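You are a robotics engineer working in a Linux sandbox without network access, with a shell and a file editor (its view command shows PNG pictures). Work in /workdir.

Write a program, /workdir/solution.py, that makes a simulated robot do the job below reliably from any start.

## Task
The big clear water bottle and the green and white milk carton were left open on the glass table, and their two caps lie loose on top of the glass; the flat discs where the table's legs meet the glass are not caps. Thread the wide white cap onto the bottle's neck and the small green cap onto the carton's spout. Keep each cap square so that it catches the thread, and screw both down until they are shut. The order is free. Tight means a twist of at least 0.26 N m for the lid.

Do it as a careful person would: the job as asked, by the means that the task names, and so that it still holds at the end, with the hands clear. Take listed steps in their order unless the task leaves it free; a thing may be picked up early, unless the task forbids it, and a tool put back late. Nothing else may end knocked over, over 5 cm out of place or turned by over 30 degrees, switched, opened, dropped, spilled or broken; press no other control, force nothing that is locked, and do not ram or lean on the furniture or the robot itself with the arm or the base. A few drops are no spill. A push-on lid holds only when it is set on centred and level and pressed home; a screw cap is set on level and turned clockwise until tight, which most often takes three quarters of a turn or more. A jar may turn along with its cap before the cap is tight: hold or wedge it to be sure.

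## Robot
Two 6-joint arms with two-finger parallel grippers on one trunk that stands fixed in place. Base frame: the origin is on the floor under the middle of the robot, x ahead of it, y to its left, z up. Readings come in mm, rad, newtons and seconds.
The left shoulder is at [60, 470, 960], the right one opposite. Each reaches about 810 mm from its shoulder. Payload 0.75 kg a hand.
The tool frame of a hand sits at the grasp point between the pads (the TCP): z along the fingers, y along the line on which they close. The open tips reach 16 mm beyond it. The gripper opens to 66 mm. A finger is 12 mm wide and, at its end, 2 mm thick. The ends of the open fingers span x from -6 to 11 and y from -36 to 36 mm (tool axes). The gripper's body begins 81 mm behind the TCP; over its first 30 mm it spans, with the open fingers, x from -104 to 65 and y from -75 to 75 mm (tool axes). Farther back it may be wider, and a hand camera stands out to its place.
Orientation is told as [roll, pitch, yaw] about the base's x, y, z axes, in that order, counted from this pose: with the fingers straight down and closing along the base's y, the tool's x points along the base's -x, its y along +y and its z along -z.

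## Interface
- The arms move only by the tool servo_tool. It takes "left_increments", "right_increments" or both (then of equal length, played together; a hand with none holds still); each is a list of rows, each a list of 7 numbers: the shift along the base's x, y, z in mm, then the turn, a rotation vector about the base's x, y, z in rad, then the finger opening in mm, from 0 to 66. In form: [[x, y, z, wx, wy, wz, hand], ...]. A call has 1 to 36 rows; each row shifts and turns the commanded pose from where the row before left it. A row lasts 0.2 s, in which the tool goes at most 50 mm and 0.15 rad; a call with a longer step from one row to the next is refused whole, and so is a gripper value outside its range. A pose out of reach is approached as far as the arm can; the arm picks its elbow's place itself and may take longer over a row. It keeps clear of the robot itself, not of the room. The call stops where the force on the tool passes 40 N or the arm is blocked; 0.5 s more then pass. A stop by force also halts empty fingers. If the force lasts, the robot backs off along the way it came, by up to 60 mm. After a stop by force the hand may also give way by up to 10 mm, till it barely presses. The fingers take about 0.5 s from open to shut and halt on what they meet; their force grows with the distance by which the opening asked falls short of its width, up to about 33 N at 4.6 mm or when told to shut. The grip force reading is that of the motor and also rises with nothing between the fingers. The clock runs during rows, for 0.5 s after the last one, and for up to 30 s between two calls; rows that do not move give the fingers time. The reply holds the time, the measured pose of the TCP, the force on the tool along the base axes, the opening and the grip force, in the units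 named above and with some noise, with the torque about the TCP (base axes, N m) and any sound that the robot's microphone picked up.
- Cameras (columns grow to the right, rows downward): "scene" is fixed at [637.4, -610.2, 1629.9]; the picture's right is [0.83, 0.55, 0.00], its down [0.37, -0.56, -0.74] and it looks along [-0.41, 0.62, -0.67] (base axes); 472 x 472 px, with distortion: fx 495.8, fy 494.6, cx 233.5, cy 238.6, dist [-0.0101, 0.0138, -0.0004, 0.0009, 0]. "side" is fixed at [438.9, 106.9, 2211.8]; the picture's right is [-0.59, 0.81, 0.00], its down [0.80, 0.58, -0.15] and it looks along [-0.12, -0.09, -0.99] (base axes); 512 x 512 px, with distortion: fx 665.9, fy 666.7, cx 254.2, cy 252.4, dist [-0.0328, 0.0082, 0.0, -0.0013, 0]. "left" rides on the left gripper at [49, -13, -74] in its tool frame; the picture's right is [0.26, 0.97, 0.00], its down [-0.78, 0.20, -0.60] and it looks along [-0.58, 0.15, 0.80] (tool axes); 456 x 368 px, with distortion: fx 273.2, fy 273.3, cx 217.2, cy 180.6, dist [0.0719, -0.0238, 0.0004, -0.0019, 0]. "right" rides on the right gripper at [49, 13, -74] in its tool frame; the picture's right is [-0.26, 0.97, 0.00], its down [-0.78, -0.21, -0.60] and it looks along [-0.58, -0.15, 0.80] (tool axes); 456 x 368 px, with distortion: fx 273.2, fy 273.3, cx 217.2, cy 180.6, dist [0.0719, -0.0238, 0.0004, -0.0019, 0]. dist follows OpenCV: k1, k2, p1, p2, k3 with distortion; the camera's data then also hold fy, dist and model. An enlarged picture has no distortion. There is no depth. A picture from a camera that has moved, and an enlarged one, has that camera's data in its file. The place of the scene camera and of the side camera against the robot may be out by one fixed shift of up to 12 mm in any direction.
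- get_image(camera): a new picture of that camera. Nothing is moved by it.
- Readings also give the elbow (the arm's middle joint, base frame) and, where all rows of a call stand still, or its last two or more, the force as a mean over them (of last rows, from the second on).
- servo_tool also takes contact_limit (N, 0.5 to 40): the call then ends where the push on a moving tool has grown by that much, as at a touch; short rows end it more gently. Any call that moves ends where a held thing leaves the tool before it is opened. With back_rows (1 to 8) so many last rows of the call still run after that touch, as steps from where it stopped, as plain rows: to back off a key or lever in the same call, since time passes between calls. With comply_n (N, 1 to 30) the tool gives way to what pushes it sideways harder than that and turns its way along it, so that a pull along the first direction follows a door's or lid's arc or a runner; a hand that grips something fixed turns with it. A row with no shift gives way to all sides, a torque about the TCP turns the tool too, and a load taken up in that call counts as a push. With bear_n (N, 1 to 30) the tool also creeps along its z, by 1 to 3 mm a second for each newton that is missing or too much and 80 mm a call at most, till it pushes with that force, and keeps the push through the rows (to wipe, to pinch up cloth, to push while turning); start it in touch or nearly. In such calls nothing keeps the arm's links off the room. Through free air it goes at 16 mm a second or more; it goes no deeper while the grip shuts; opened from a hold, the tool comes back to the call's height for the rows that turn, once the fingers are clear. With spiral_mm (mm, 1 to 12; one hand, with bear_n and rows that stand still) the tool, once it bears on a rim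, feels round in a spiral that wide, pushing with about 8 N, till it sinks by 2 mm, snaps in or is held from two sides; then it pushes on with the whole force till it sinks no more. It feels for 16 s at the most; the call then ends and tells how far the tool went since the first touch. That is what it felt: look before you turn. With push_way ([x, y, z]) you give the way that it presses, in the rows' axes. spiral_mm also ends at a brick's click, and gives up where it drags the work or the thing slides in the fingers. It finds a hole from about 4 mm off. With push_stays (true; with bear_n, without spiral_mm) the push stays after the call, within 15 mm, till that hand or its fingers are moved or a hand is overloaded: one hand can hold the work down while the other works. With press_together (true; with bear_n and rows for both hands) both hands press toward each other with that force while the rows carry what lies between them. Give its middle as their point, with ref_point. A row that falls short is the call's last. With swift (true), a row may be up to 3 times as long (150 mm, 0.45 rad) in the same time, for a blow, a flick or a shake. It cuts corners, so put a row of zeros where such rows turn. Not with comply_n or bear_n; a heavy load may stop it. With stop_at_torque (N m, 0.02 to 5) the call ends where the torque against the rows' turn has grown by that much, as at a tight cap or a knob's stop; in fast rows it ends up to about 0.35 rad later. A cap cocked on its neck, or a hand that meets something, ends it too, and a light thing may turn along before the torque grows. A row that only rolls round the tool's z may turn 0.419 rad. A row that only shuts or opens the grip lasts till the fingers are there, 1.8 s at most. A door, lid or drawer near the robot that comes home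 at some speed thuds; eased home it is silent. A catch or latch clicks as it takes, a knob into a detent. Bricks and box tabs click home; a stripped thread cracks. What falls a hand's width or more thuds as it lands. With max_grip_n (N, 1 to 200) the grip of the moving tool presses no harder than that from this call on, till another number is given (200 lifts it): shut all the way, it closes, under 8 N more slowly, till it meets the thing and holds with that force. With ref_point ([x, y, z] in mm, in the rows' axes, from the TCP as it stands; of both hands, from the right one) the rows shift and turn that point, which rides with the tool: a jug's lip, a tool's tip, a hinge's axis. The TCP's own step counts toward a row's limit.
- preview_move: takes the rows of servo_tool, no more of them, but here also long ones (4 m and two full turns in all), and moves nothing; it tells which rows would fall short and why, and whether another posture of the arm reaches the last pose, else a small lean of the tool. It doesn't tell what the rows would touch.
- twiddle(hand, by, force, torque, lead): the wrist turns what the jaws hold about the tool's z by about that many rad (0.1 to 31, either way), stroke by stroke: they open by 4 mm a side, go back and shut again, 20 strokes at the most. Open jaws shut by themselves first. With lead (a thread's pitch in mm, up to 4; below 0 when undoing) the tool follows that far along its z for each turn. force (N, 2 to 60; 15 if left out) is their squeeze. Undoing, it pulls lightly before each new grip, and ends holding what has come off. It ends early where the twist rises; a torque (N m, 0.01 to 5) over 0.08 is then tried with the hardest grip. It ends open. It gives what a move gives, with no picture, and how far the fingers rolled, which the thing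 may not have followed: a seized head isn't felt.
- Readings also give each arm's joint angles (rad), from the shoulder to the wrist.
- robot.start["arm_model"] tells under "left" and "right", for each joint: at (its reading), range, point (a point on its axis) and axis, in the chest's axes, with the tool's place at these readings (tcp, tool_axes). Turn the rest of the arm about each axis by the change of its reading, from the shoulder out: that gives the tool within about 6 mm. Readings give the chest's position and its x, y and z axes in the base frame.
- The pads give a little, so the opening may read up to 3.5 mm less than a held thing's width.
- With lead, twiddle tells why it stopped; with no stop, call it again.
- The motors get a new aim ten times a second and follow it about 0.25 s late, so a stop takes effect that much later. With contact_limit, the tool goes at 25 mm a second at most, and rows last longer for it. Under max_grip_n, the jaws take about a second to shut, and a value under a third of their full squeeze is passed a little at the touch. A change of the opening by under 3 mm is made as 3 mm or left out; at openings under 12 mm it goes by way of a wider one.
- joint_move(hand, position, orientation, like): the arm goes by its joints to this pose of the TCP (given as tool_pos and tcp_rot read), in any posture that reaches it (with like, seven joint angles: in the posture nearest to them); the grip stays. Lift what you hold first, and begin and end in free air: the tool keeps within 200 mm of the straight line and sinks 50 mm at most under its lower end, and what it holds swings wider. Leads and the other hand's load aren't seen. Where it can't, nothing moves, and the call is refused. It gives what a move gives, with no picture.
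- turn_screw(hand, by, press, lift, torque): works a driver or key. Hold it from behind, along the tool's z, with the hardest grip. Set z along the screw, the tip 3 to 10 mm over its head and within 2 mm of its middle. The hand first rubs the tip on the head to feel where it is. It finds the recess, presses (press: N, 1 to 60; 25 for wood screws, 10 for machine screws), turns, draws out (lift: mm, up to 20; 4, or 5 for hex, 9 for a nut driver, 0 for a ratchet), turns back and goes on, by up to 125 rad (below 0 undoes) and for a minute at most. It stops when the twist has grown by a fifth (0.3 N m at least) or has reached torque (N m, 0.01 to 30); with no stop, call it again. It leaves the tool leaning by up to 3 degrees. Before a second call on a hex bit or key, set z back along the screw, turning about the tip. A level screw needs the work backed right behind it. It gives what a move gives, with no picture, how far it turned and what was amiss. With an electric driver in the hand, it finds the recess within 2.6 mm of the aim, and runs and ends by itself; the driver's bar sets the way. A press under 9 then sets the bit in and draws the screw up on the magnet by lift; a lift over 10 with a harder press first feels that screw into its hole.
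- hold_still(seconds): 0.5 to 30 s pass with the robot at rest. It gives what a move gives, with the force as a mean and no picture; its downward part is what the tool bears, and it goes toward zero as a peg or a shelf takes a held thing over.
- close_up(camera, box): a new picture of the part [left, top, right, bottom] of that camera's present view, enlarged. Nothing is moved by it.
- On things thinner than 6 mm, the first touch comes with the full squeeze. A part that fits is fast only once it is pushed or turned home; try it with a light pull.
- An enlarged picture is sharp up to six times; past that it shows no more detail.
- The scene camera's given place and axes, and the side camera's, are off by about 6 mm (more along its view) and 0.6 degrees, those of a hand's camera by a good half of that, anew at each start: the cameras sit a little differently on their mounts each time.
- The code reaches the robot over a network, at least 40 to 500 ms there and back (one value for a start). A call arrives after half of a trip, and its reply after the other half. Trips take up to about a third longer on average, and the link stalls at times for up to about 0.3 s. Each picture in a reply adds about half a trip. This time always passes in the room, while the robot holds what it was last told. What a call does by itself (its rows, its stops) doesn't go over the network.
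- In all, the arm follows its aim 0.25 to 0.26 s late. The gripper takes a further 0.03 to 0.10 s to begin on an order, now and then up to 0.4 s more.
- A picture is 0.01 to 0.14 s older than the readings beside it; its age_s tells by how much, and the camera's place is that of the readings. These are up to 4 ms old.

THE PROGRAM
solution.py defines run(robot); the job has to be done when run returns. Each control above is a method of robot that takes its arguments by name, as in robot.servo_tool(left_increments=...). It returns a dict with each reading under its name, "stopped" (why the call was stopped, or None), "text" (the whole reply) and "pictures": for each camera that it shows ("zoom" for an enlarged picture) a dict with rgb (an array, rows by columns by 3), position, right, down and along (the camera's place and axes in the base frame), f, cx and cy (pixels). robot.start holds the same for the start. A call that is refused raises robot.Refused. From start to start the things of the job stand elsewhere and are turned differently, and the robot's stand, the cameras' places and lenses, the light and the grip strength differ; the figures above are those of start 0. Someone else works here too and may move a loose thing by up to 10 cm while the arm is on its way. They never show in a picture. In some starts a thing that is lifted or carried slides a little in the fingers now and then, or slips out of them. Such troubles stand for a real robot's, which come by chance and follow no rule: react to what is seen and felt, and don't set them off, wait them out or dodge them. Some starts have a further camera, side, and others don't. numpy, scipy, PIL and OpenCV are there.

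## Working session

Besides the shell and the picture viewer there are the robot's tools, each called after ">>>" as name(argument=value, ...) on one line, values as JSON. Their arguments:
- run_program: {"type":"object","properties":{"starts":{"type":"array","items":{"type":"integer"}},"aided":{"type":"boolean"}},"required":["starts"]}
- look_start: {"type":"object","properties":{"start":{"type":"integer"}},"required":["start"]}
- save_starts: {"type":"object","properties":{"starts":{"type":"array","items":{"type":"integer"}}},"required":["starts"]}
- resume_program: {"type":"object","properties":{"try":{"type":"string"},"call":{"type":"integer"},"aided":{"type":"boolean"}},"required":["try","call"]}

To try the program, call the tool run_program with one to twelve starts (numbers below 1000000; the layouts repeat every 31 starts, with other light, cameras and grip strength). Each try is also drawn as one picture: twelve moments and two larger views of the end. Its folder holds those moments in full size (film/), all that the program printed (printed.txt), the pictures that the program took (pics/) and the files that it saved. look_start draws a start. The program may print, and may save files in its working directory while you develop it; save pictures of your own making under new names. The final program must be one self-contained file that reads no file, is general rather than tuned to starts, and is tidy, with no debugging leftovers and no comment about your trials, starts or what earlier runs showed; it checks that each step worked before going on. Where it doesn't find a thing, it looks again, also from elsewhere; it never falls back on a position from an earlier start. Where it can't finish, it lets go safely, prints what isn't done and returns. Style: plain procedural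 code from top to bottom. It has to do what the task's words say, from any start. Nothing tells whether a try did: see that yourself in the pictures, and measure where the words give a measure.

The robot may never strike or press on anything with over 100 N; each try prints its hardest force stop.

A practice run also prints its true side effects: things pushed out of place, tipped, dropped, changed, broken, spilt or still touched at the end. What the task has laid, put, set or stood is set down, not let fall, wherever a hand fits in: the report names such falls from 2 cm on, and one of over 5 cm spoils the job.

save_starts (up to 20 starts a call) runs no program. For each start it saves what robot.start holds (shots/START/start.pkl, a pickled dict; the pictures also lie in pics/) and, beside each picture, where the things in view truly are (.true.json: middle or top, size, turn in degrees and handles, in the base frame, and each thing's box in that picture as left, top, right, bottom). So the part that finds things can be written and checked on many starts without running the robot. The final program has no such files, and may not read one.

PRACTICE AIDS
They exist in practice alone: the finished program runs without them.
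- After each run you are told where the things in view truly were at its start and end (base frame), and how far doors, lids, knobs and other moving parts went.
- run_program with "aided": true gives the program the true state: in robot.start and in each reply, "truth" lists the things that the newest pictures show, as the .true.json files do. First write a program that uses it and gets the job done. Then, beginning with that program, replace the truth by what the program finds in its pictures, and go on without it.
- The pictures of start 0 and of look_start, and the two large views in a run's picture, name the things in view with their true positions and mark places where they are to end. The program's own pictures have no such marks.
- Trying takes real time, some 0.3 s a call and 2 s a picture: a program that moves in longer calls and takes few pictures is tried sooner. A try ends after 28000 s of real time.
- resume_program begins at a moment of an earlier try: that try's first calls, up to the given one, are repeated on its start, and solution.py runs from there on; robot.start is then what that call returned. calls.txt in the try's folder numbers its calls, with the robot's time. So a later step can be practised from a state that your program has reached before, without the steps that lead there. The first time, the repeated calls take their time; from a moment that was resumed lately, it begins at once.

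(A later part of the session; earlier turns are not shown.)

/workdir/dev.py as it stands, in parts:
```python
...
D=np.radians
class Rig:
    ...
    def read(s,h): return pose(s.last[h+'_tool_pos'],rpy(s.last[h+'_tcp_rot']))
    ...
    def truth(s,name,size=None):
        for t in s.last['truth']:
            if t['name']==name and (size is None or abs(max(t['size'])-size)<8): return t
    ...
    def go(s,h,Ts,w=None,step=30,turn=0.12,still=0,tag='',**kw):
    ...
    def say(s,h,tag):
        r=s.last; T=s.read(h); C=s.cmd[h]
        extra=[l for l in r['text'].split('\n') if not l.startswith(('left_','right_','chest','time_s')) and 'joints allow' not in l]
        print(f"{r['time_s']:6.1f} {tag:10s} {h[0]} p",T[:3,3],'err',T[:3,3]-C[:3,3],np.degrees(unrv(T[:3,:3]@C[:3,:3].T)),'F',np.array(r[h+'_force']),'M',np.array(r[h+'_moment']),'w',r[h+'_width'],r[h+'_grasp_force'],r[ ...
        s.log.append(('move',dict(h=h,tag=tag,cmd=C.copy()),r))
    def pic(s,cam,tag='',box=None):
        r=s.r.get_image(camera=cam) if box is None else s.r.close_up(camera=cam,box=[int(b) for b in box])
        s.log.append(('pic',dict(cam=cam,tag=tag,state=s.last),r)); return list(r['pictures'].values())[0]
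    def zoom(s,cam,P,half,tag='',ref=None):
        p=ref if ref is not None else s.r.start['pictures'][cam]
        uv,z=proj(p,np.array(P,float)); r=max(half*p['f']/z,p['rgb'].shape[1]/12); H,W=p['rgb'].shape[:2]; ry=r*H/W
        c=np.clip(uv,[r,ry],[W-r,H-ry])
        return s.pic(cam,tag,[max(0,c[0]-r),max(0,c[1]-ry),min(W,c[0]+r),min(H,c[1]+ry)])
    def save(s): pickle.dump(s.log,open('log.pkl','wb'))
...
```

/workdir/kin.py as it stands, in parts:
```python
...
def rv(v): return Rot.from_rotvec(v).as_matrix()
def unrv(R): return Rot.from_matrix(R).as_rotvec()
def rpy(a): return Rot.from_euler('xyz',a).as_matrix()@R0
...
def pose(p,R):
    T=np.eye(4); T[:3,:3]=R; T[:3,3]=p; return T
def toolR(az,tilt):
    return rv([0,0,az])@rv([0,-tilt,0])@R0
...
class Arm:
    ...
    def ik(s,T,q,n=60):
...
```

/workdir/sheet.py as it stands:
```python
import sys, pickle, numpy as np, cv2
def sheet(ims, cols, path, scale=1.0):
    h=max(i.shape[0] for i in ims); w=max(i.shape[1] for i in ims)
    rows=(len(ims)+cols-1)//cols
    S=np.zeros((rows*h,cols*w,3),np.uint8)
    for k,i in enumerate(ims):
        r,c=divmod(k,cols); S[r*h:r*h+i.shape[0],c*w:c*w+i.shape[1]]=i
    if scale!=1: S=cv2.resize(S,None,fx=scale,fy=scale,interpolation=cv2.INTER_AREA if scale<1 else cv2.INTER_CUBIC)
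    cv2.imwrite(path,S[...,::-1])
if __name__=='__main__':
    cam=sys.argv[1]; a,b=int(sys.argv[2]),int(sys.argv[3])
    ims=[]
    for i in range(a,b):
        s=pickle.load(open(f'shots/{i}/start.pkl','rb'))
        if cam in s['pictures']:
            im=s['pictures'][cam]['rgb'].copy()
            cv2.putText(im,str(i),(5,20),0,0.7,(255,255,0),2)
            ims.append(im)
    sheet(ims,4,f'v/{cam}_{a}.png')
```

```bash
cd /workdir; head -14 runs/004_start3/printed.txt; cat > pics.py <<'E'
from sheet import *
import glob,sys
fs=sorted(glob.glob(sys.argv[1]+'/pics/*.png'))
fs=[f for f in fs if not f.split('/')[-1].startswith('000')]
if len(sys.argv)>2: fs=fs[int(sys.argv[2]):int(sys.argv[3])]
ims=[]
for f in fs:
    im=cv2.imread(f)[...,::-1].copy(); cv2.putText(im,f.split('/')[-1][:-4],(3,14),0,0.5,(255,255,0),1); ims.append(im)
sheet(ims,4,'v/a.png'); print(len(fs))
E
python3 pics.py runs/004_start3
```

```text
   2.6            l p [ 304.6  399.3 1146.1] err [ 4.6 -0.7  1.1] [-0.52  0.69  0.12] F [12.3 -4.1  8.4] M [-0.01 -0.45  0.06] w 66.1 0.0  
   3.4 zero       l p [ 304.4  400.3 1145.8] err [4.4 0.3 0.8] [-0.63  0.8   0.18] F [12.3 -4.4  8.1] M [ 0.01 -0.48  0.07] w 66.1 0.0  
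   4.3 zero       l p [ 304.2  400.4 1145.7] err [4.2 0.4 0.7] [-0.52  0.8   0.18] F [12.2 -5.   7.1] M [-0.01 -0.41  0.05] w 66.1 0.0  
   5.1 (2, 0, 0)  l p [ 304.2  401.3 1145.9] err [2.2 1.3 0.9] [-0.52  0.8   0.12] F [ 4.5 -1.5  1.3] M [ 0.02 -0.31  0.08] w 66.1 0.1  
   5.9 (2, 0, 0)  l p [ 304.2  401.5 1146. ] err [0.2 1.5 1. ] [-0.63  0.8   0.12] F [-0.2 -0.5 -4.4] M [ 0.   -0.21  0.02] w 66.1 0.0  
   6.8 (2, 0, 0)  l p [ 304.5  402.1 1146.1] err [-1.5  2.1  1.1] [-0.63  0.8   0.12] F [-3.5 -0.1 -4.5] M [0.16 0.08 0.05] w 66.1 0.0  
   7.6 (-2, 0, 0) l p [ 304.6  402.1 1146.2] err [0.6 2.1 1.2] [-0.57  0.74  0.12] F [ 0.7  0.2 -1.8] M [ 0.12  0.02 -0.01] w 66.1 0.1  
   8.4 (-2, 0, 0) l p [ 304.6  402.  1146.2] err [2.6 2.  1.2] [-0.57  0.74  0.12] F [ 5.8 -0.2  0.4] M [-0.03 -0.4   0.02] w 66.1 0.0  
   9.3 (-2, 0, 0) l p [ 303.8  401.1 1146.2] err [3.8 1.1 1.2] [-0.57  0.8   0.12] F [11.2 -1.9  6.4] M [-0.03 -0.44  0.03] w 66.1 0.1  
  10.1 (0, 2, 0)  l p [ 303.8  401.7 1146.3] err [ 3.8 -0.3  1.3] [-0.57  0.8   0.12] F [13.3 -4.9  8.9] M [-0.02 -0.43  0.06] w 66.1 0.1  
  11.1 (0, 2, 0)  l p [ 303.8  404.1 1146.6] err [3.8 0.1 1.6] [-0.57  0.8   0.12] F [12.3 -4.5  7.6] M [-0.03 -0.45  0.02] w 66.1 0.1  
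  11.9 (0, -2, 0) l p [ 303.6  404.1 1146.5] err [3.6 2.1 1.5] [-0.57  0.8   0.12] F [11.  -1.3  5.2] M [ 0.02 -0.44  0.05] w 66.1 0.1  
  12.7 (0, -2, 0) l p [ 303.2  402.5 1146.4] err [3.2 2.5 1.4] [-0.57  0.8   0.12] F [11.5 -2.1  5.1] M [ 0.01 -0.36  0.03] w 66.1 0.0  
  13.6 (0, 0, -2) l p [ 302.4  402.  1145. ] err [2.4 2.  2. ] [-0.52  1.09  0.12] F [11.9 -3.9 11. ] M [0.19 0.3  0.  ] w 66.1 0.0  
17
```

View /workdir/v/a.png

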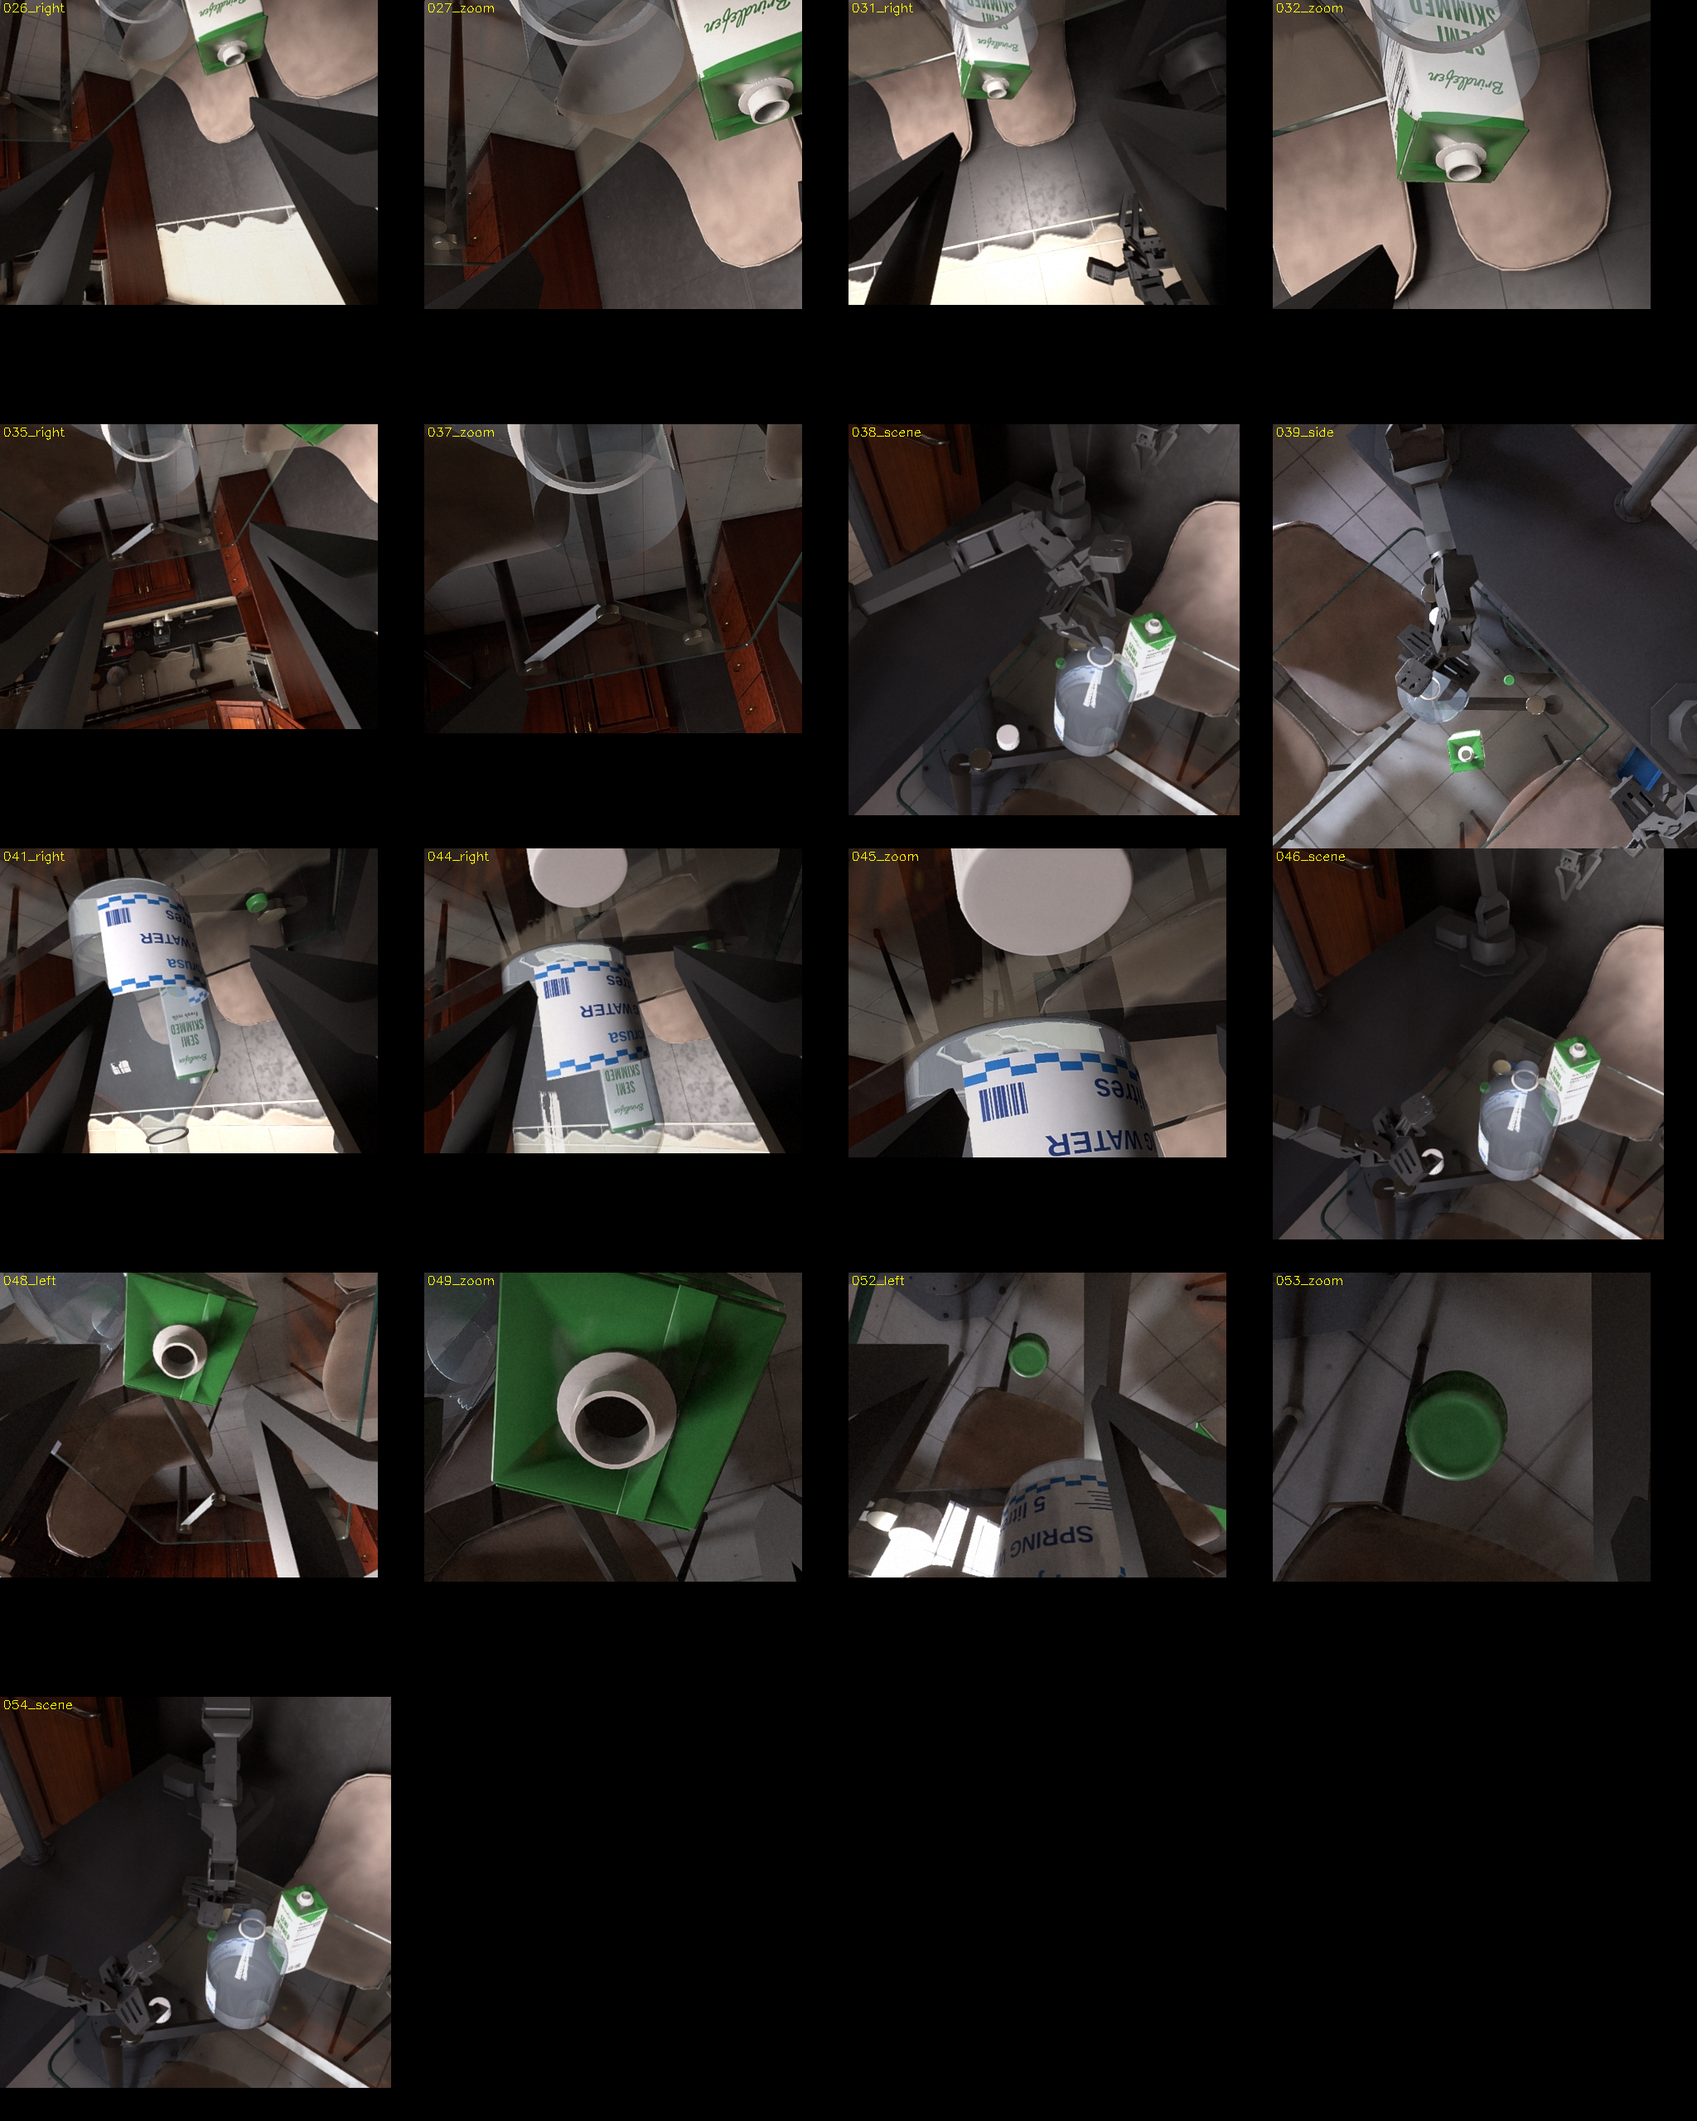

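```bash
cd /workdir; cat > jerr.py <<'E'
from dev import *
log=pickle.load(open(sys.argv[1]+'/log.pkl','rb'))
st=log[0][2] if 'arm_model' in log[0][2] else pickle.load(open('shots/3/start.pkl','rb'))
arm={h:Arm(st,h) for h in('left','right')}
prev={}
np.set_printoptions(precision=1,suppress=True,linewidth=200,formatter={'float':lambda x:f'{x:6.1f}'})
for k,m,r in log:
    if k!='move': continue
    h=m['h']; q=np.array(r[h+'_joint angles'])[J]
    qm,e=arm[h].ik(pose(r[h+'_tool_pos'],rpy(r[h+'_tcp_rot'])),q); qc,e2=arm[h].ik(m['cmd'],q)
    d=qm-prev.get(h,qm); prev[h]=qm
    print(f"{m['tag']:10s}",h[0],'moved',d*1000,'meas-cmd',(qm-qc)*1000,'ik-read',(qm-q)*1000)
E
python3 jerr.py runs/004_start3
```

```text
           l moved [   0.0    0.0    0.0    0.0    0.0    0.0] meas-cmd [ -11.8   21.4  -22.5   12.4   10.2   -6.3] ik-read [  -0.1    0.8   -0.8    0.7   -0.7    0.7]
zero       l moved [  -5.5   -0.9    1.8    2.5    0.5   -3.8] meas-cmd [ -17.2   20.6  -20.7   14.9   10.7  -10.0] ik-read [  -0.6   -0.0   -0.9    1.2   -0.2   -1.0]
zero       l moved [   1.3   -0.4    0.7   -2.0    0.2    0.8] meas-cmd [ -15.9   20.1  -20.0   12.9   10.9   -9.3] ik-read [   0.7    1.5   -0.2   -0.8    0.0   -0.3]
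(2, 0, 0)  l moved [  -3.4   -0.6   -0.2   -0.0    0.8   -4.4] meas-cmd [ -17.1   13.4  -14.8   12.9   12.5  -11.4] ik-read [   0.3    1.0   -0.4   -0.8    0.8   -1.7]
(2, 0, 0)  l moved [  -2.3   -0.4    0.0    2.0   -0.1   -1.7] meas-cmd [ -17.1    6.9   -9.4   14.9   13.2  -10.9] ik-read [  -1.9    0.5   -0.3    1.1    0.7   -1.4]
(2, 0, 0)  l moved [  -2.6    0.5   -0.8   -0.0    0.3   -2.6] meas-cmd [ -17.6    1.3   -4.8   14.8   14.2  -11.4] ik-read [  -0.5    1.1   -1.1    1.1    1.0    0.1]
(-2, 0, 0) l moved [   0.9   -0.0   -0.3   -1.3   -0.3    0.5] meas-cmd [ -18.8    7.4  -10.6   13.6   13.1  -13.0] ik-read [   0.4    1.0   -1.5   -0.2    0.7    0.6]
(-2, 0, 0) l moved [   0.4    0.1   -0.1    0.0   -0.0    0.4] meas-cmd [ -20.7   13.6  -16.0   13.6   12.4  -14.8] ik-read [   0.7    1.1   -1.5   -0.1    0.7    0.9]
(-2, 0, 0) l moved [   4.0   -1.1    1.0    0.3    1.0    4.1] meas-cmd [ -18.9   18.6  -20.3   13.9   12.6  -12.9] ik-read [   0.7   -0.0   -0.6    0.2   -0.3    1.1]
(0, 2, 0)  l moved [  -2.3   -0.4    0.0   -0.0    0.4   -2.3] meas-cmd [ -13.4   19.9  -21.8   13.9   12.8   -7.5] ik-read [   0.5    0.6   -0.5    0.2    0.1    0.8]
(0, 2, 0)  l moved [  -9.1   -1.7    0.4   -0.1    1.4   -9.1] meas-cmd [ -14.8   20.0  -22.9   13.8   13.9   -8.9] ik-read [   0.4    0.9   -1.1    0.0    1.5   -1.3]
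(0, -2, 0) l moved [   0.2   -0.7    1.0    0.0   -0.3    0.2] meas-cmd [ -22.3   17.6  -20.4   13.8   13.9  -16.4] ik-read [   0.6    0.2   -0.1    0.0   -0.8    0.9]
(0, -2, 0) l moved [   6.5   -0.0    0.4    0.1   -0.4    6.5] meas-cmd [ -23.6   15.8  -18.5   13.8   13.7  -17.6] ik-read [   0.0    0.2    0.3    0.1   -1.2    1.4]
(0, 0, -2) l moved [   2.4   -0.1    5.0    0.4    0.2    2.5] meas-cmd [ -21.1   17.5  -22.0   14.2   20.5  -15.1] ik-read [   0.5    0.1   -0.8    0.5   -1.1    0.9]
(0, 0, -2) l moved [  -0.4   -4.1   10.1   -0.6   -8.0   -0.7] meas-cmd [ -21.5   15.1  -20.3   13.6   19.2  -15.8] ik-read [   0.1    0.0   -0.6   -0.1   -0.0    0.2]
(0, 0, -2) l moved [  -0.0   -4.1   10.9    1.4   -9.2    0.2] meas-cmd [ -21.6   12.7  -17.8   15.1   16.7  -15.5] ik-read [   0.0   -1.1    1.2    1.4   -2.2    0.4]
(0, 0, 2)  l moved [  -0.0   -0.5    2.5   -0.0   -2.0   -0.0] meas-cmd [ -21.6   10.5   -6.9   15.1    8.0  -15.6] ik-read [   0.0   -1.6    0.7    1.3   -2.2    0.4]
(0, 0, 2)  l moved [   0.9    0.9   -4.9   -1.4    6.5    0.6] meas-cmd [ -20.7    9.6   -3.4   13.6    7.8  -15.0] ik-read [   0.9    1.2   -1.2   -0.1   -0.8    1.0]
(0, 0, 2)  l moved [   0.1   -0.6   -3.6    0.0    4.2    0.2] meas-cmd [ -20.6    7.3    1.4   13.7    5.3  -14.8] ik-read [   1.0    0.7    0.2   -0.1   -0.5    1.2]
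ring       r moved [   0.0    0.0    0.0    0.0    0.0    0.0] meas-cmd [  -2.8  -13.2   -2.4   14.6   15.9  -11.8] ik-read [   0.1    1.6   -2.0    0.6    0.7   -0.6]
zero       r moved [  -2.2    1.8    2.9    7.1   -4.6   -2.6] meas-cmd [  -5.0  -11.4    0.4   21.6   11.2  -14.4] ik-read [  -0.1    0.5   -2.1   -1.3    1.1    0.8]
ring       r moved [-163.0  194.0 -304.5  513.5  368.8 -851.0] meas-cmd [  -4.6    4.0   -8.9    8.6   28.9    4.7] ik-read [  -1.1    0.4    0.4    1.2   -0.1   -0.2]
zero       r moved [  -0.2    3.0   -5.9    1.5    4.6    0.2] meas-cmd [  -4.8    7.0  -14.8   10.1   33.5    4.9] ik-read [  -1.4   -0.5   -1.5   -1.3    1.5    1.0]
ring       r moved [ 326.2  -35.7   61.4 -1046.0  -57.0 1728.1] meas-cmd [  -5.5  -28.3   45.7   17.3  -23.2   -7.4] ik-read [   0.9   -1.3   -0.1    0.7    0.5    0.1]
zero       r moved [   1.4    4.5   -7.9   -5.3    6.3    2.4] meas-cmd [  -4.1  -23.8   37.8   12.0  -16.9   -5.0] ik-read [   0.3    1.3   -3.0   -1.6    2.8    0.6]
wc         r moved [-259.0 -514.4 1427.9 1478.3 -955.8 -2136.6] meas-cmd [ -12.3  -28.2    0.7  -19.7   42.0    7.2] ik-read [  -0.7   -1.1   -0.1   -1.3    2.0   -0.1]
wc         r moved [  -1.2  196.1   51.1  756.1  -63.0 -794.7] meas-cmd [ -13.3  -31.1    1.2 -128.0   21.7  109.2] ik-read [  -1.9    0.9    0.0    0.8    2.0   -1.7]
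spout      l moved [ 398.7  758.3 -560.8    4.4 -370.4 -271.8] meas-cmd [ -10.6  -17.6   30.9   18.3    2.3   -2.9] ik-read [   0.7    0.9   -1.6    1.3    1.0   -0.6]
gc         l moved [ 347.7   25.6  659.8    3.0 -522.5 -222.9] meas-cmd [  -5.2  -21.0    6.7   21.5   18.1  -18.9] ik-read [  -1.6   -0.5    0.2    0.3    0.5   -1.6]
```

```bash
cd /workdir; cat >> dev.py <<'E'
def shift(T,d): T=T.copy(); T[:3,3]+=d; return T
def settle(g,h,T,tol=0.8,n=6,tag='settle'):
    for i in range(n):
        M=g.read(h); e=T[:3,3]-M[:3,3]; r=unrv(T[:3,:3]@M[:3,:3].T)
        if np.linalg.norm(e)<tol and np.linalg.norm(r)<0.008: break
        C=g.cmd[h]; g.go(h,pose(C[:3,3]+e,rv(r)@C[:3,:3]),tag=tag)
def tr(g):
    print('      TRUTH',[(t['name'][:4],t['centre'],t['yaw'],t['tilt']) for t in g.last['truth']])
E
cat > solution.py <<'E'
import sys; sys.path.insert(0,'/workdir')
from dev import *
def run(robot):
    g=Rig(robot); h='left'
    try:
        c=np.array(g.truth('milk carton')['centre']); gc=np.array(g.truth('lid',27)['centre'])
        g.go('right',pose([300,-400,1145],toolR(0,0)))
        R=toolR(D(-70),0)
        g.go(h,[pose([gc[0],gc[1],1080],R),pose([gc[0],gc[1],800],R)],w=50,tag='gc')
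        settle(g,h,pose([gc[0],gc[1],800],R))
        p=g.pic(h,'gc'); g.zoom(h,gc,40,'gc',p)
        settle(g,h,pose([gc[0],gc[1],778],R))
        p=g.pic(h,'gc'); g.zoom(h,gc,40,'gc',p); g.zoom('scene',gc,60); 
        g.go(h,shift(g.cmd[h],[0,0,-25]),step=2,contact_limit=4,tag='touch'); tr(g)
        p=g.pic(h,'gc'); g.zoom(h,gc,40,'gc',p); g.zoom('scene',gc,60); 
        g.go(h,g.cmd[h],still=2,tag='zero')
        g.go(h,shift(g.cmd[h],[0,0,2]),still=2,tag='up')
        g.go(h,g.cmd[h],w=0,still=3,tag='grip'); tr(g)
        p=g.pic(h,'gc'); g.zoom(h,gc,40,'gc',p); g.zoom('scene',gc,60); 
        g.go(h,shift(g.cmd[h],[0,0,30]),step=10,tag='lift'); tr(g)
        p=g.pic(h,'held'); g.zoom(h,gc+[0,0,30],40,'held',p); tr(g)
        g.go(h,shift(g.cmd[h],[0,0,250]),tag='lift'); tr(g)
        az=np.arctan2(c[1]-470,c[0]-60)
        g.go(h,pose([c[0],c[1],1030],toolR(az,0)),tag='over'); tr(g)
        p=g.pic(h,'held'); g.zoom(h,[c[0],c[1],1000],50,'held',p); g.zoom('scene',[c[0],c[1],1000],50); tr(g)
    finally: g.save()
E
```

```text
(no output)
```

>>> run_program(starts=[3], aided=true)

```text
start 3: the program ran to its end; ended at 30 s after 33 calls; force stops 0; side effects: milk/cap is still touched; picture: runs/005_start3/film.png
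truly, at the start (base frame, mm): big water bottle middle [430.0, 0.0, 894.0], turned -90.0 degrees; milk carton middle [467.0, 146.0, 866.0], turned -35.0 degrees; lid middle [310.0, -130.0, 764.0], turned -90.0 degrees; lid middle [290.0, 100.0, 755.0], turned -90.0 degrees
truly, at the end (base frame, mm): big water bottle middle [430.0, 0.0, 894.0], turned -90.0 degrees; milk carton middle [467.0, 146.0, 866.0], turned -35.0 degrees; lid middle [473.0, 136.0, 1021.0], turned -60.0 degrees; lid middle [310.0, -130.0, 764.0], turned -90.0 degrees
  0.81 -0.09] F [-2.5  5.6 -2.2] M [-0.44 -0.18  0.09] w 50.0 0.1 stopped in row 8 (left hand): the force on the tool changed by as much as was asked; the commanded pose now lies on the row's line, as far along as the tool got ["stopped in row 8 (left hand): the force on the tool changed by as much as was asked; the commanded pose now lies on the row's line, as far along as the tool got"]
      TRUTH [('big ', [430.0, 0.0, 894.0], -90.0, 0), ('milk', [467.0, 146.0, 866.0], -35.0, 0), ('lid', [290.0, 100.0, 755.0], -90.0, 0), ('lid', [310.0, -130.0, 764.0], -90.0, 0)]
  19.4 zero       l p [289.5 100.6 768.3] err [0.  0.1 0.1] [ 0.05  0.02 -0.  ] F [-2.1  3.2 -1.5] M [-0.38 -0.18  0.05] w 50.0 0.0  
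  20.7 up         l p [289.1 100.9 768.3] err [-0.4  0.4 -1.9] [ 0.27  0.1  -0.  ] F [-0.5  0.7 -2.2] M [-0.43 -0.2   0.02] w 50.0 0.1  
  22.3 grip       l p [289.2 101.  768.4] err [-0.3  0.5 -1.8] [ 0.27  0.1  -0.  ] F [ 1.8 -1.3 -0.3] M [-0.08  0.04  0.07] w 24.7 30.5  
      TRUTH [('big ', [430.0, 0.0, 894.0], -90.0, 0), ('milk', [467.0, 146.0, 866.0], -35.0, 0), ('lid', [293.0, 100.0, 757.0], -87.0, 3), ('lid', [310.0, -130.0, 764.0], -90.0, 0)]
  24.1 lift       l p [286.8 105.7 786.7] err [ -2.7   5.2 -13.5] [1.48 0.79 0.06] F [-1.5  1.9 -9.4] M [-0.34 -0.19  0.01] w 24.7 30.1  
      TRUTH [('big ', [430.0, 0.0, 894.0], -90.0, 0), ('milk', [467.0, 146.0, 866.0], -35.0, 0), ('lid', [289.0, 104.0, 775.0], -88.0, 4), ('lid', [310.0, -130.0, 764.0], -90.0, 0)]
      TRUTH [('big ', [430.0, 0.0, 894.0], -90.0, 0), ('milk', [467.0, 146.0, 866.0], -35.0, 0), ('lid', [289.0, 104.0, 775.0], -88.0, 4), ('lid', [310.0, -130.0, 764.0], -90.0, 0)]
  27.0 lift       l p [ 294.    95.4 1037.2] err [  4.5  -5.1 -13. ] [1.4  0.52 0.23] F [-1.   2.  -8.9] M [-0.24 -0.3   0.03] w 24.7 29.7  
      TRUTH [('big ', [430.0, 0.0, 894.0], -90.0, 0), ('milk', [467.0, 146.0, 866.0], -35.0, 0), ('lid', [293.0, 90.0, 1026.0], -90.0, 4), ('lid', [310.0, -130.0, 764.0], -90.0, 0)]
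  29.0 over       l p [ 467.6  139.1 1031.7] err [ 0.6 -6.9  1.7] [ 0.03 -0.32 -0.67] F [-23.7  19.7 -13. ] M [-0.2  -0.3  -0.03] w 24.7 29.3  
      TRUTH [('big ', [430.0, 0.0, 894.0], -90.0, 0), ('milk', [467.0, 146.0, 866.0], -35.0, 0), ('lid', [472.0, 136.0, 1021.0], -60.0, 4), ('lid', [310.0, -130.0, 764.0], -90.0, 0)]
      TRUTH [('big ', [430.0, 0.0, 894.0], -90.0, 0), ('milk', [467.0, 146.0, 866.0], -35.0, 0), ('lid', [472.0, 136.0, 1021.0], -60.0, 4), ('lid', [310.0, -130.0, 764.0], -90.0, 0)]
```

```bash
cd /workdir; head -14 runs/005_start3/printed.txt | cut -c1-200; python3 pics.py runs/005_start3; cat runs/005_start3/calls.txt | tail -22
```

```text
   2.8            r p [ 303.3 -399.3 1148.3] err [3.3 0.7 3.3] [ 0.52  0.52 -0.12] F [12.9  4.7  9.3] M [ 0.   -0.37 -0.07] w 66.1 0.1  
   7.6 gc         l p [288.1 100.5 806. ] err [-1.9  0.5  6. ] [-0.49  0.68 -0.13] F [ 1.  -4.   5.2] M [0.35 0.19 0.01] w 50.0 0.1  
   8.5 settle     l p [290.4 101.  800. ] err [-1.5  1.5  6. ] [-0.79  0.99 -0.32] F [ 1.3 -1.3  5.4] M [0.33 0.3  0.03] w 50.0 0.1  
   9.3 settle     l p [290.3 102.5 798.3] err [-1.2  4.   4.3] [-0.63  1.05  0.01] F [-4.3  7.5  2.7] M [-0.42 -0.18  0.01] w 50.0 0.1  
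  10.1 settle     l p [288.7 101.9 797.7] err [-2.5  5.9  2. ] [-0.29  1.3   0.23] F [-7.9 14.3  2.8] M [-0.41 -0.22  0.07] w 50.0 0.0  
  11.0 settle     l p [289.4 100.4 798.4] err [-3.1  6.3  0.4] [-0.01  1.4   0.2 ] F [-8.3 13.1  2. ] M [-0.34 -0.17  0.11] w 50.0 0.0  
  11.8 settle     l p [289.7  99.9 798.7] err [-3.4  6.2 -0.9] [0.15 1.46 0.01] F [-0.3  0.8  1.6] M [0.34 0.28 0.09] w 50.0 0.1  
  12.6 settle     l p [289.9  99.9 798.7] err [-3.5  6.1 -2.2] [ 0.31  1.52 -0.18] F [-0.8  2.7  0.6] M [0.13 0.2  0.  ] w 50.0 0.1  
  13.9 settle     l p [292.3  96.1 786.9] err [-1.2  2.2  6.7] [-0.35  0.97 -0.37] F [ 0.7 -1.4  6.3] M [0.3  0.31 0.05] w 50.0 0.1  
  14.7 settle     l p [290.   99.4 777.9] err [-1.2  1.6  6.6] [-0.53  0.79 -0.26] F [ 2.5 -4.3  5.8] M [ 0.38  0.24 -0.06] w 50.0 0.0  
  17.6 touch      l p [289.5 100.5 768.2] err [-1.7  2.7 21.9] [-0.48  0.81 -0.09] F [-2.5  5.6 -2.2] M [-0.44 -0.18  0.09] w 50.0 0.1 stopped in row 8 (left hand): the force on the tool changed by as
      TRUTH [('big ', [430.0, 0.0, 894.0], -90.0, 0), ('milk', [467.0, 146.0, 866.0], -35.0, 0), ('lid', [290.0, 100.0, 755.0], -90.0, 0), ('lid', [310.0, -130.0, 764.0], -90.0, 0)]
  19.4 zero       l p [289.5 100.6 768.3] err [0.  0.1 0.1] [ 0.05  0.02 -0.  ] F [-2.1  3.2 -1.5] M [-0.38 -0.18  0.05] w 50.0 0.0  
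  20.7 up         l p [289.1 100.9 768.3] err [-0.4  0.4 -1.9] [ 0.27  0.1  -0.  ] F [-0.5  0.7 -2.2] M [-0.43 -0.2   0.02] w 50.0 0.1  
16
12 14.7 s servo_tool
13 14.9 s get_image
14 15.1 s close_up
15 15.3 s close_up
16 17.6 s servo_tool
17 17.7 s get_image
18 17.9 s close_up
19 18.1 s close_up
20 19.4 s servo_tool
21 20.7 s servo_tool
22 22.3 s servo_tool
23 22.4 s get_image
24 22.6 s close_up
25 22.9 s close_up
26 24.1 s servo_tool
27 24.3 s get_image
28 24.5 s close_up
29 27.0 s servo_tool
30 29.0 s servo_tool
31 29.2 s get_image
32 29.4 s close_up
33 29.6 s close_up
```

View /workdir/v/a.png

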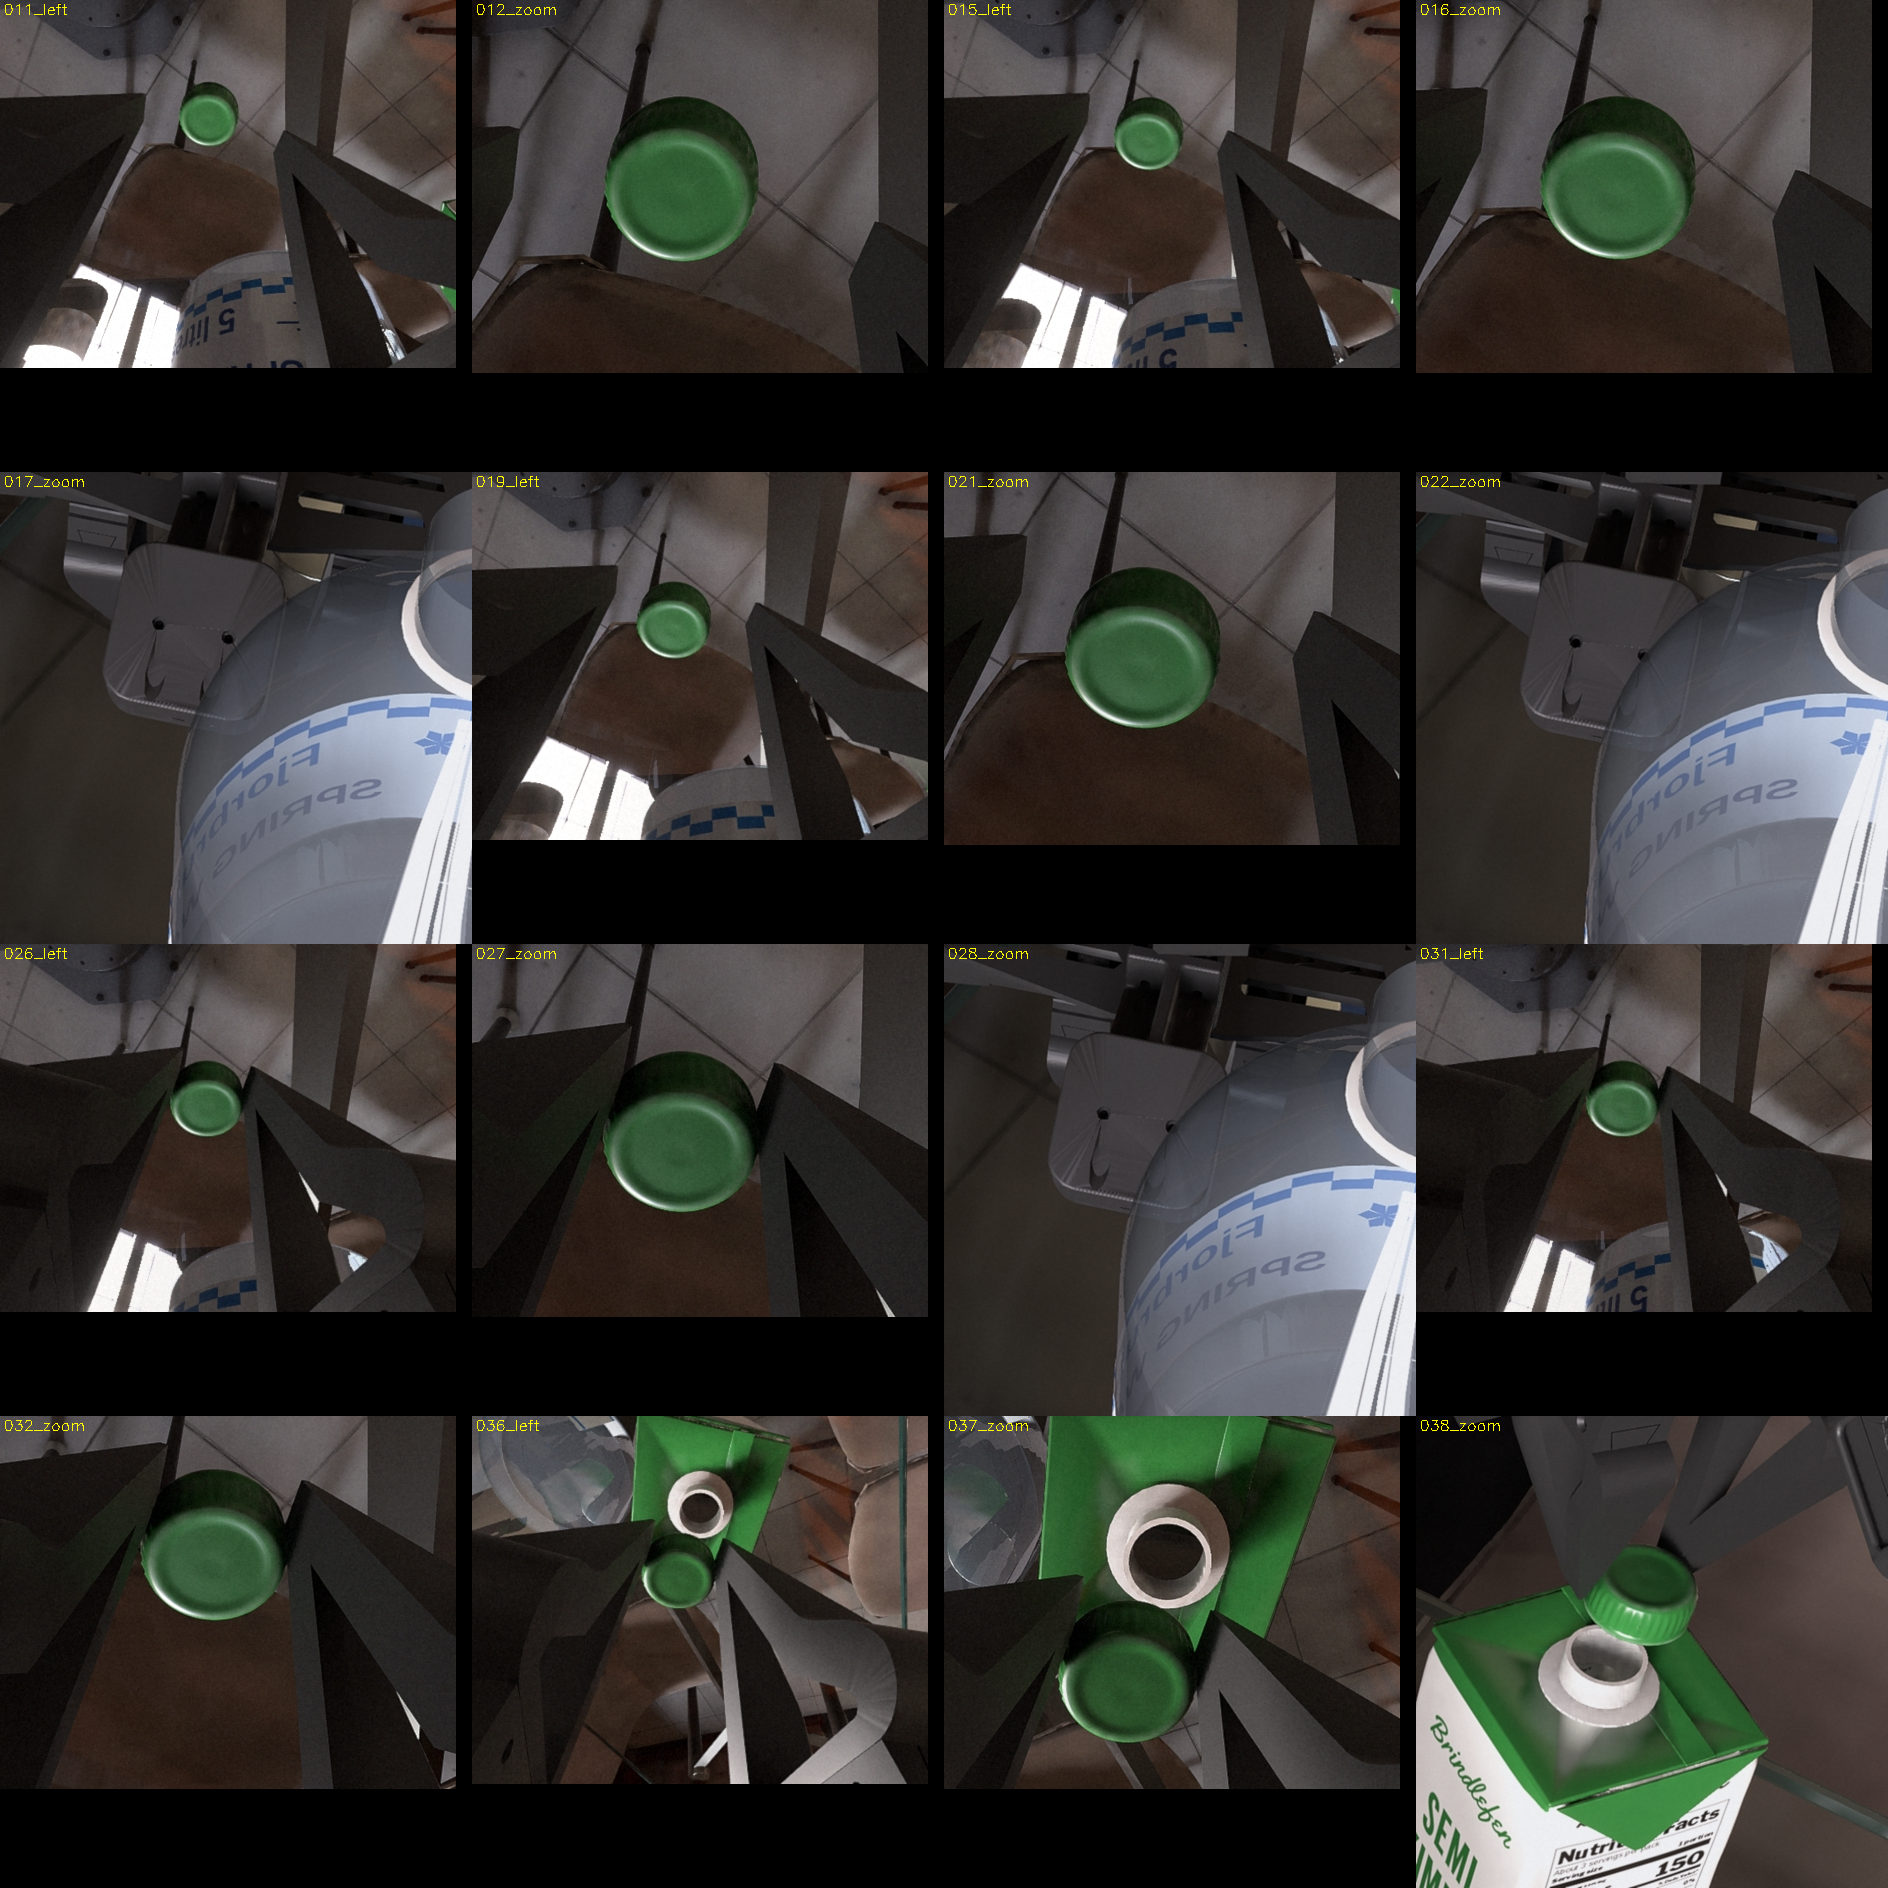

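```bash
cd /workdir; cat > solution.py <<'E'
import sys; sys.path.insert(0,'/workdir')
from dev import *
def run(robot):
    print(robot.start.keys())
    robot.start=dict(robot.hold_still(seconds=0.5)); st=pickle.load(open('/workdir/shots/3/start.pkl','rb')); robot.start['pictures']=st['pictures']
    g=Rig(robot,3); h='left'; g.w[h]=0
    try:
        c=np.array(g.truth('milk carton')['centre'])
        def look():
            g.zoom('scene',[c[0],c[1],985],40); g.pic(h,'x',[140,60,280,180]); tr(g)
        for i in range(5):
            e=np.array([c[0],c[1],995])-g.truth('lid',27)['centre']
            if np.abs(e[:2]).max()<1: break
            g.go(h,shift(g.cmd[h],e),step=10,tag='servo'); tr(g)
        look()
        g.go(h,g.cmd[h],still=10,bear_n=5,tag='bear'); g.cmd[h]=g.read(h); look()
        g.go(h,g.cmd[h],still=5,bear_n=8,spiral_mm=4,tag='spiral'); g.cmd[h]=g.read(h); look()
        for i in range(2):
            g.last=robot.twiddle(hand=h,by=3.0,force=20,torque=0.3,lead=3); g.say(h,'twiddle'); look()
    finally: g.save()
E
```

```text
(no output)
```

>>> resume_program(try="005_start3", call=33, aided=true)

```text
start 3: the program ran to its end; ended at 140 s after 20 calls; force stops 0; side effects: none; picture: runs/006_start3/film.png
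truly, at the start (base frame, mm): big water bottle middle [430.0, 0.0, 894.0], turned -90.0 degrees; milk carton middle [467.0, 146.0, 866.0], turned -35.0 degrees; lid middle [310.0, -130.0, 764.0], turned -90.0 degrees; lid middle [290.0, 100.0, 755.0], turned -90.0 degrees
truly, at the end (base frame, mm): big water bottle middle [430.0, 0.0, 894.0], turned -90.0 degrees; milk carton middle [449.0, 121.0, 866.0], turned -30.0 degrees; lid middle [449.0, 121.0, 982.0], turned 158.0 degrees; lid middle [310.0, -130.0, 764.0], turned -90.0 degrees
2.9 -7.7] [0.34 0.61 0.23] F [-16.3  13.2 -11. ] M [-0.29 -0.36  0.01] w 24.1 30.6  
      TRUTH [('big ', [430.0, 0.0, 894.0], -90.0, 0), ('milk', [467.0, 146.0, 866.0], -35.0, 0), ('lid', [467.0, 147.0, 1000.0], -58.0, 4), ('lid', [310.0, -130.0, 764.0], -90.0, 0)]
  35.4 servo      l p [ 463.6  150.1 1010.4] err [ 1.6  3.3 -2.6] [0.16 0.38 0.23] F [ 4.7 -3.   5.1] M [ 0.28  0.33 -0.04] w 24.1 30.4  
      TRUTH [('big ', [430.0, 0.0, 894.0], -90.0, 0), ('milk', [467.0, 146.0, 866.0], -35.0, 0), ('lid', [468.0, 146.0, 1000.0], -58.0, 4), ('lid', [310.0, -130.0, 764.0], -90.0, 0)]
      TRUTH [('big ', [430.0, 0.0, 894.0], -90.0, 0), ('milk', [467.0, 146.0, 866.0], -35.0, 0), ('lid', [468.0, 146.0, 1000.0], -58.0, 4), ('lid', [310.0, -130.0, 764.0], -90.0, 0)]
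  38.7 bear       l p [464.9 150.  994.9] err [  2.9   3.2 -18.1] [ 0.09 -0.07  0.29] F [10.7 -7.5  9.6] M [0.3  0.02 0.01] w 23.9 30.0  
      TRUTH [('big ', [430.0, 0.0, 894.0], -90.0, 0), ('milk', [468.0, 145.0, 867.0], -33.0, 1), ('lid', [470.0, 146.0, 984.0], -57.0, 1), ('lid', [310.0, -130.0, 764.0], -90.0, 0)]
  56.3 spiral     l p [461.2 148.  994.4] err [-3.7 -2.  -0.5] [-1.32 -1.74  0.  ] F [ 17.9 -15.1  23.1] M [ 0.09  0.15 -0.04] w 23.6 30.3  ['the left tool went since the first touch: [-3.8, -1.9, -0.8]']
      TRUTH [('big ', [430.0, 0.0, 894.0], -90.0, 0), ('milk', [467.0, 143.0, 867.0], -32.0, 0), ('lid', [467.0, 144.0, 984.0], -57.0, 0), ('lid', [310.0, -130.0, 764.0], -90.0, 0)]
  86.2 twiddle    l p [459.3 153.  998.8] err [-1.9  5.   4.4] [   3.93   -2.34 -175.  ] F [-3.1  3.2 -0.2] M [-0.29 -0.32  0.06] w 25.9 17.4 the arm has no room for the strokes ['fingers rolled: 2.67', 'strokes: 5', 'stopped: the arm has no room for the strokes']
      TRUTH [('big ', [430.0, 0.0, 894.0], -90.0, 0), ('milk', [467.0, 144.0, 867.0], -37.0, 2), ('lid', [467.0, 148.0, 983.0], 151.0, 2), ('lid', [310.0, -130.0, 764.0], -90.0, 0)]
 139.6 twiddle    l p [ 457.4  153.  1036.7] err [-3.8  5.  42.3] [   4.11   -2.25 -175.  ] F [-8.7  8.2 -8.5] M [-0.34 -0.31  0.  ] w 66.1 0.1 the force on the tool changed by as much as was asked; the commanded pose is now the measured one ['stopped: the force on the tool changed by as much as was asked; the commanded pose is now the measured one', 'fingers rolled: 0.035', 'strokes: 2']
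      TRUTH [('big ', [430.0, 0.0, 894.0], -90.0, 0), ('milk', [449.0, 121.0, 866.0], -30.0, 0), ('lid', [449.0, 121.0, 982.0], 158.0, 0), ('lid', [310.0, -130.0, 764.0], -90.0, 0)]
```

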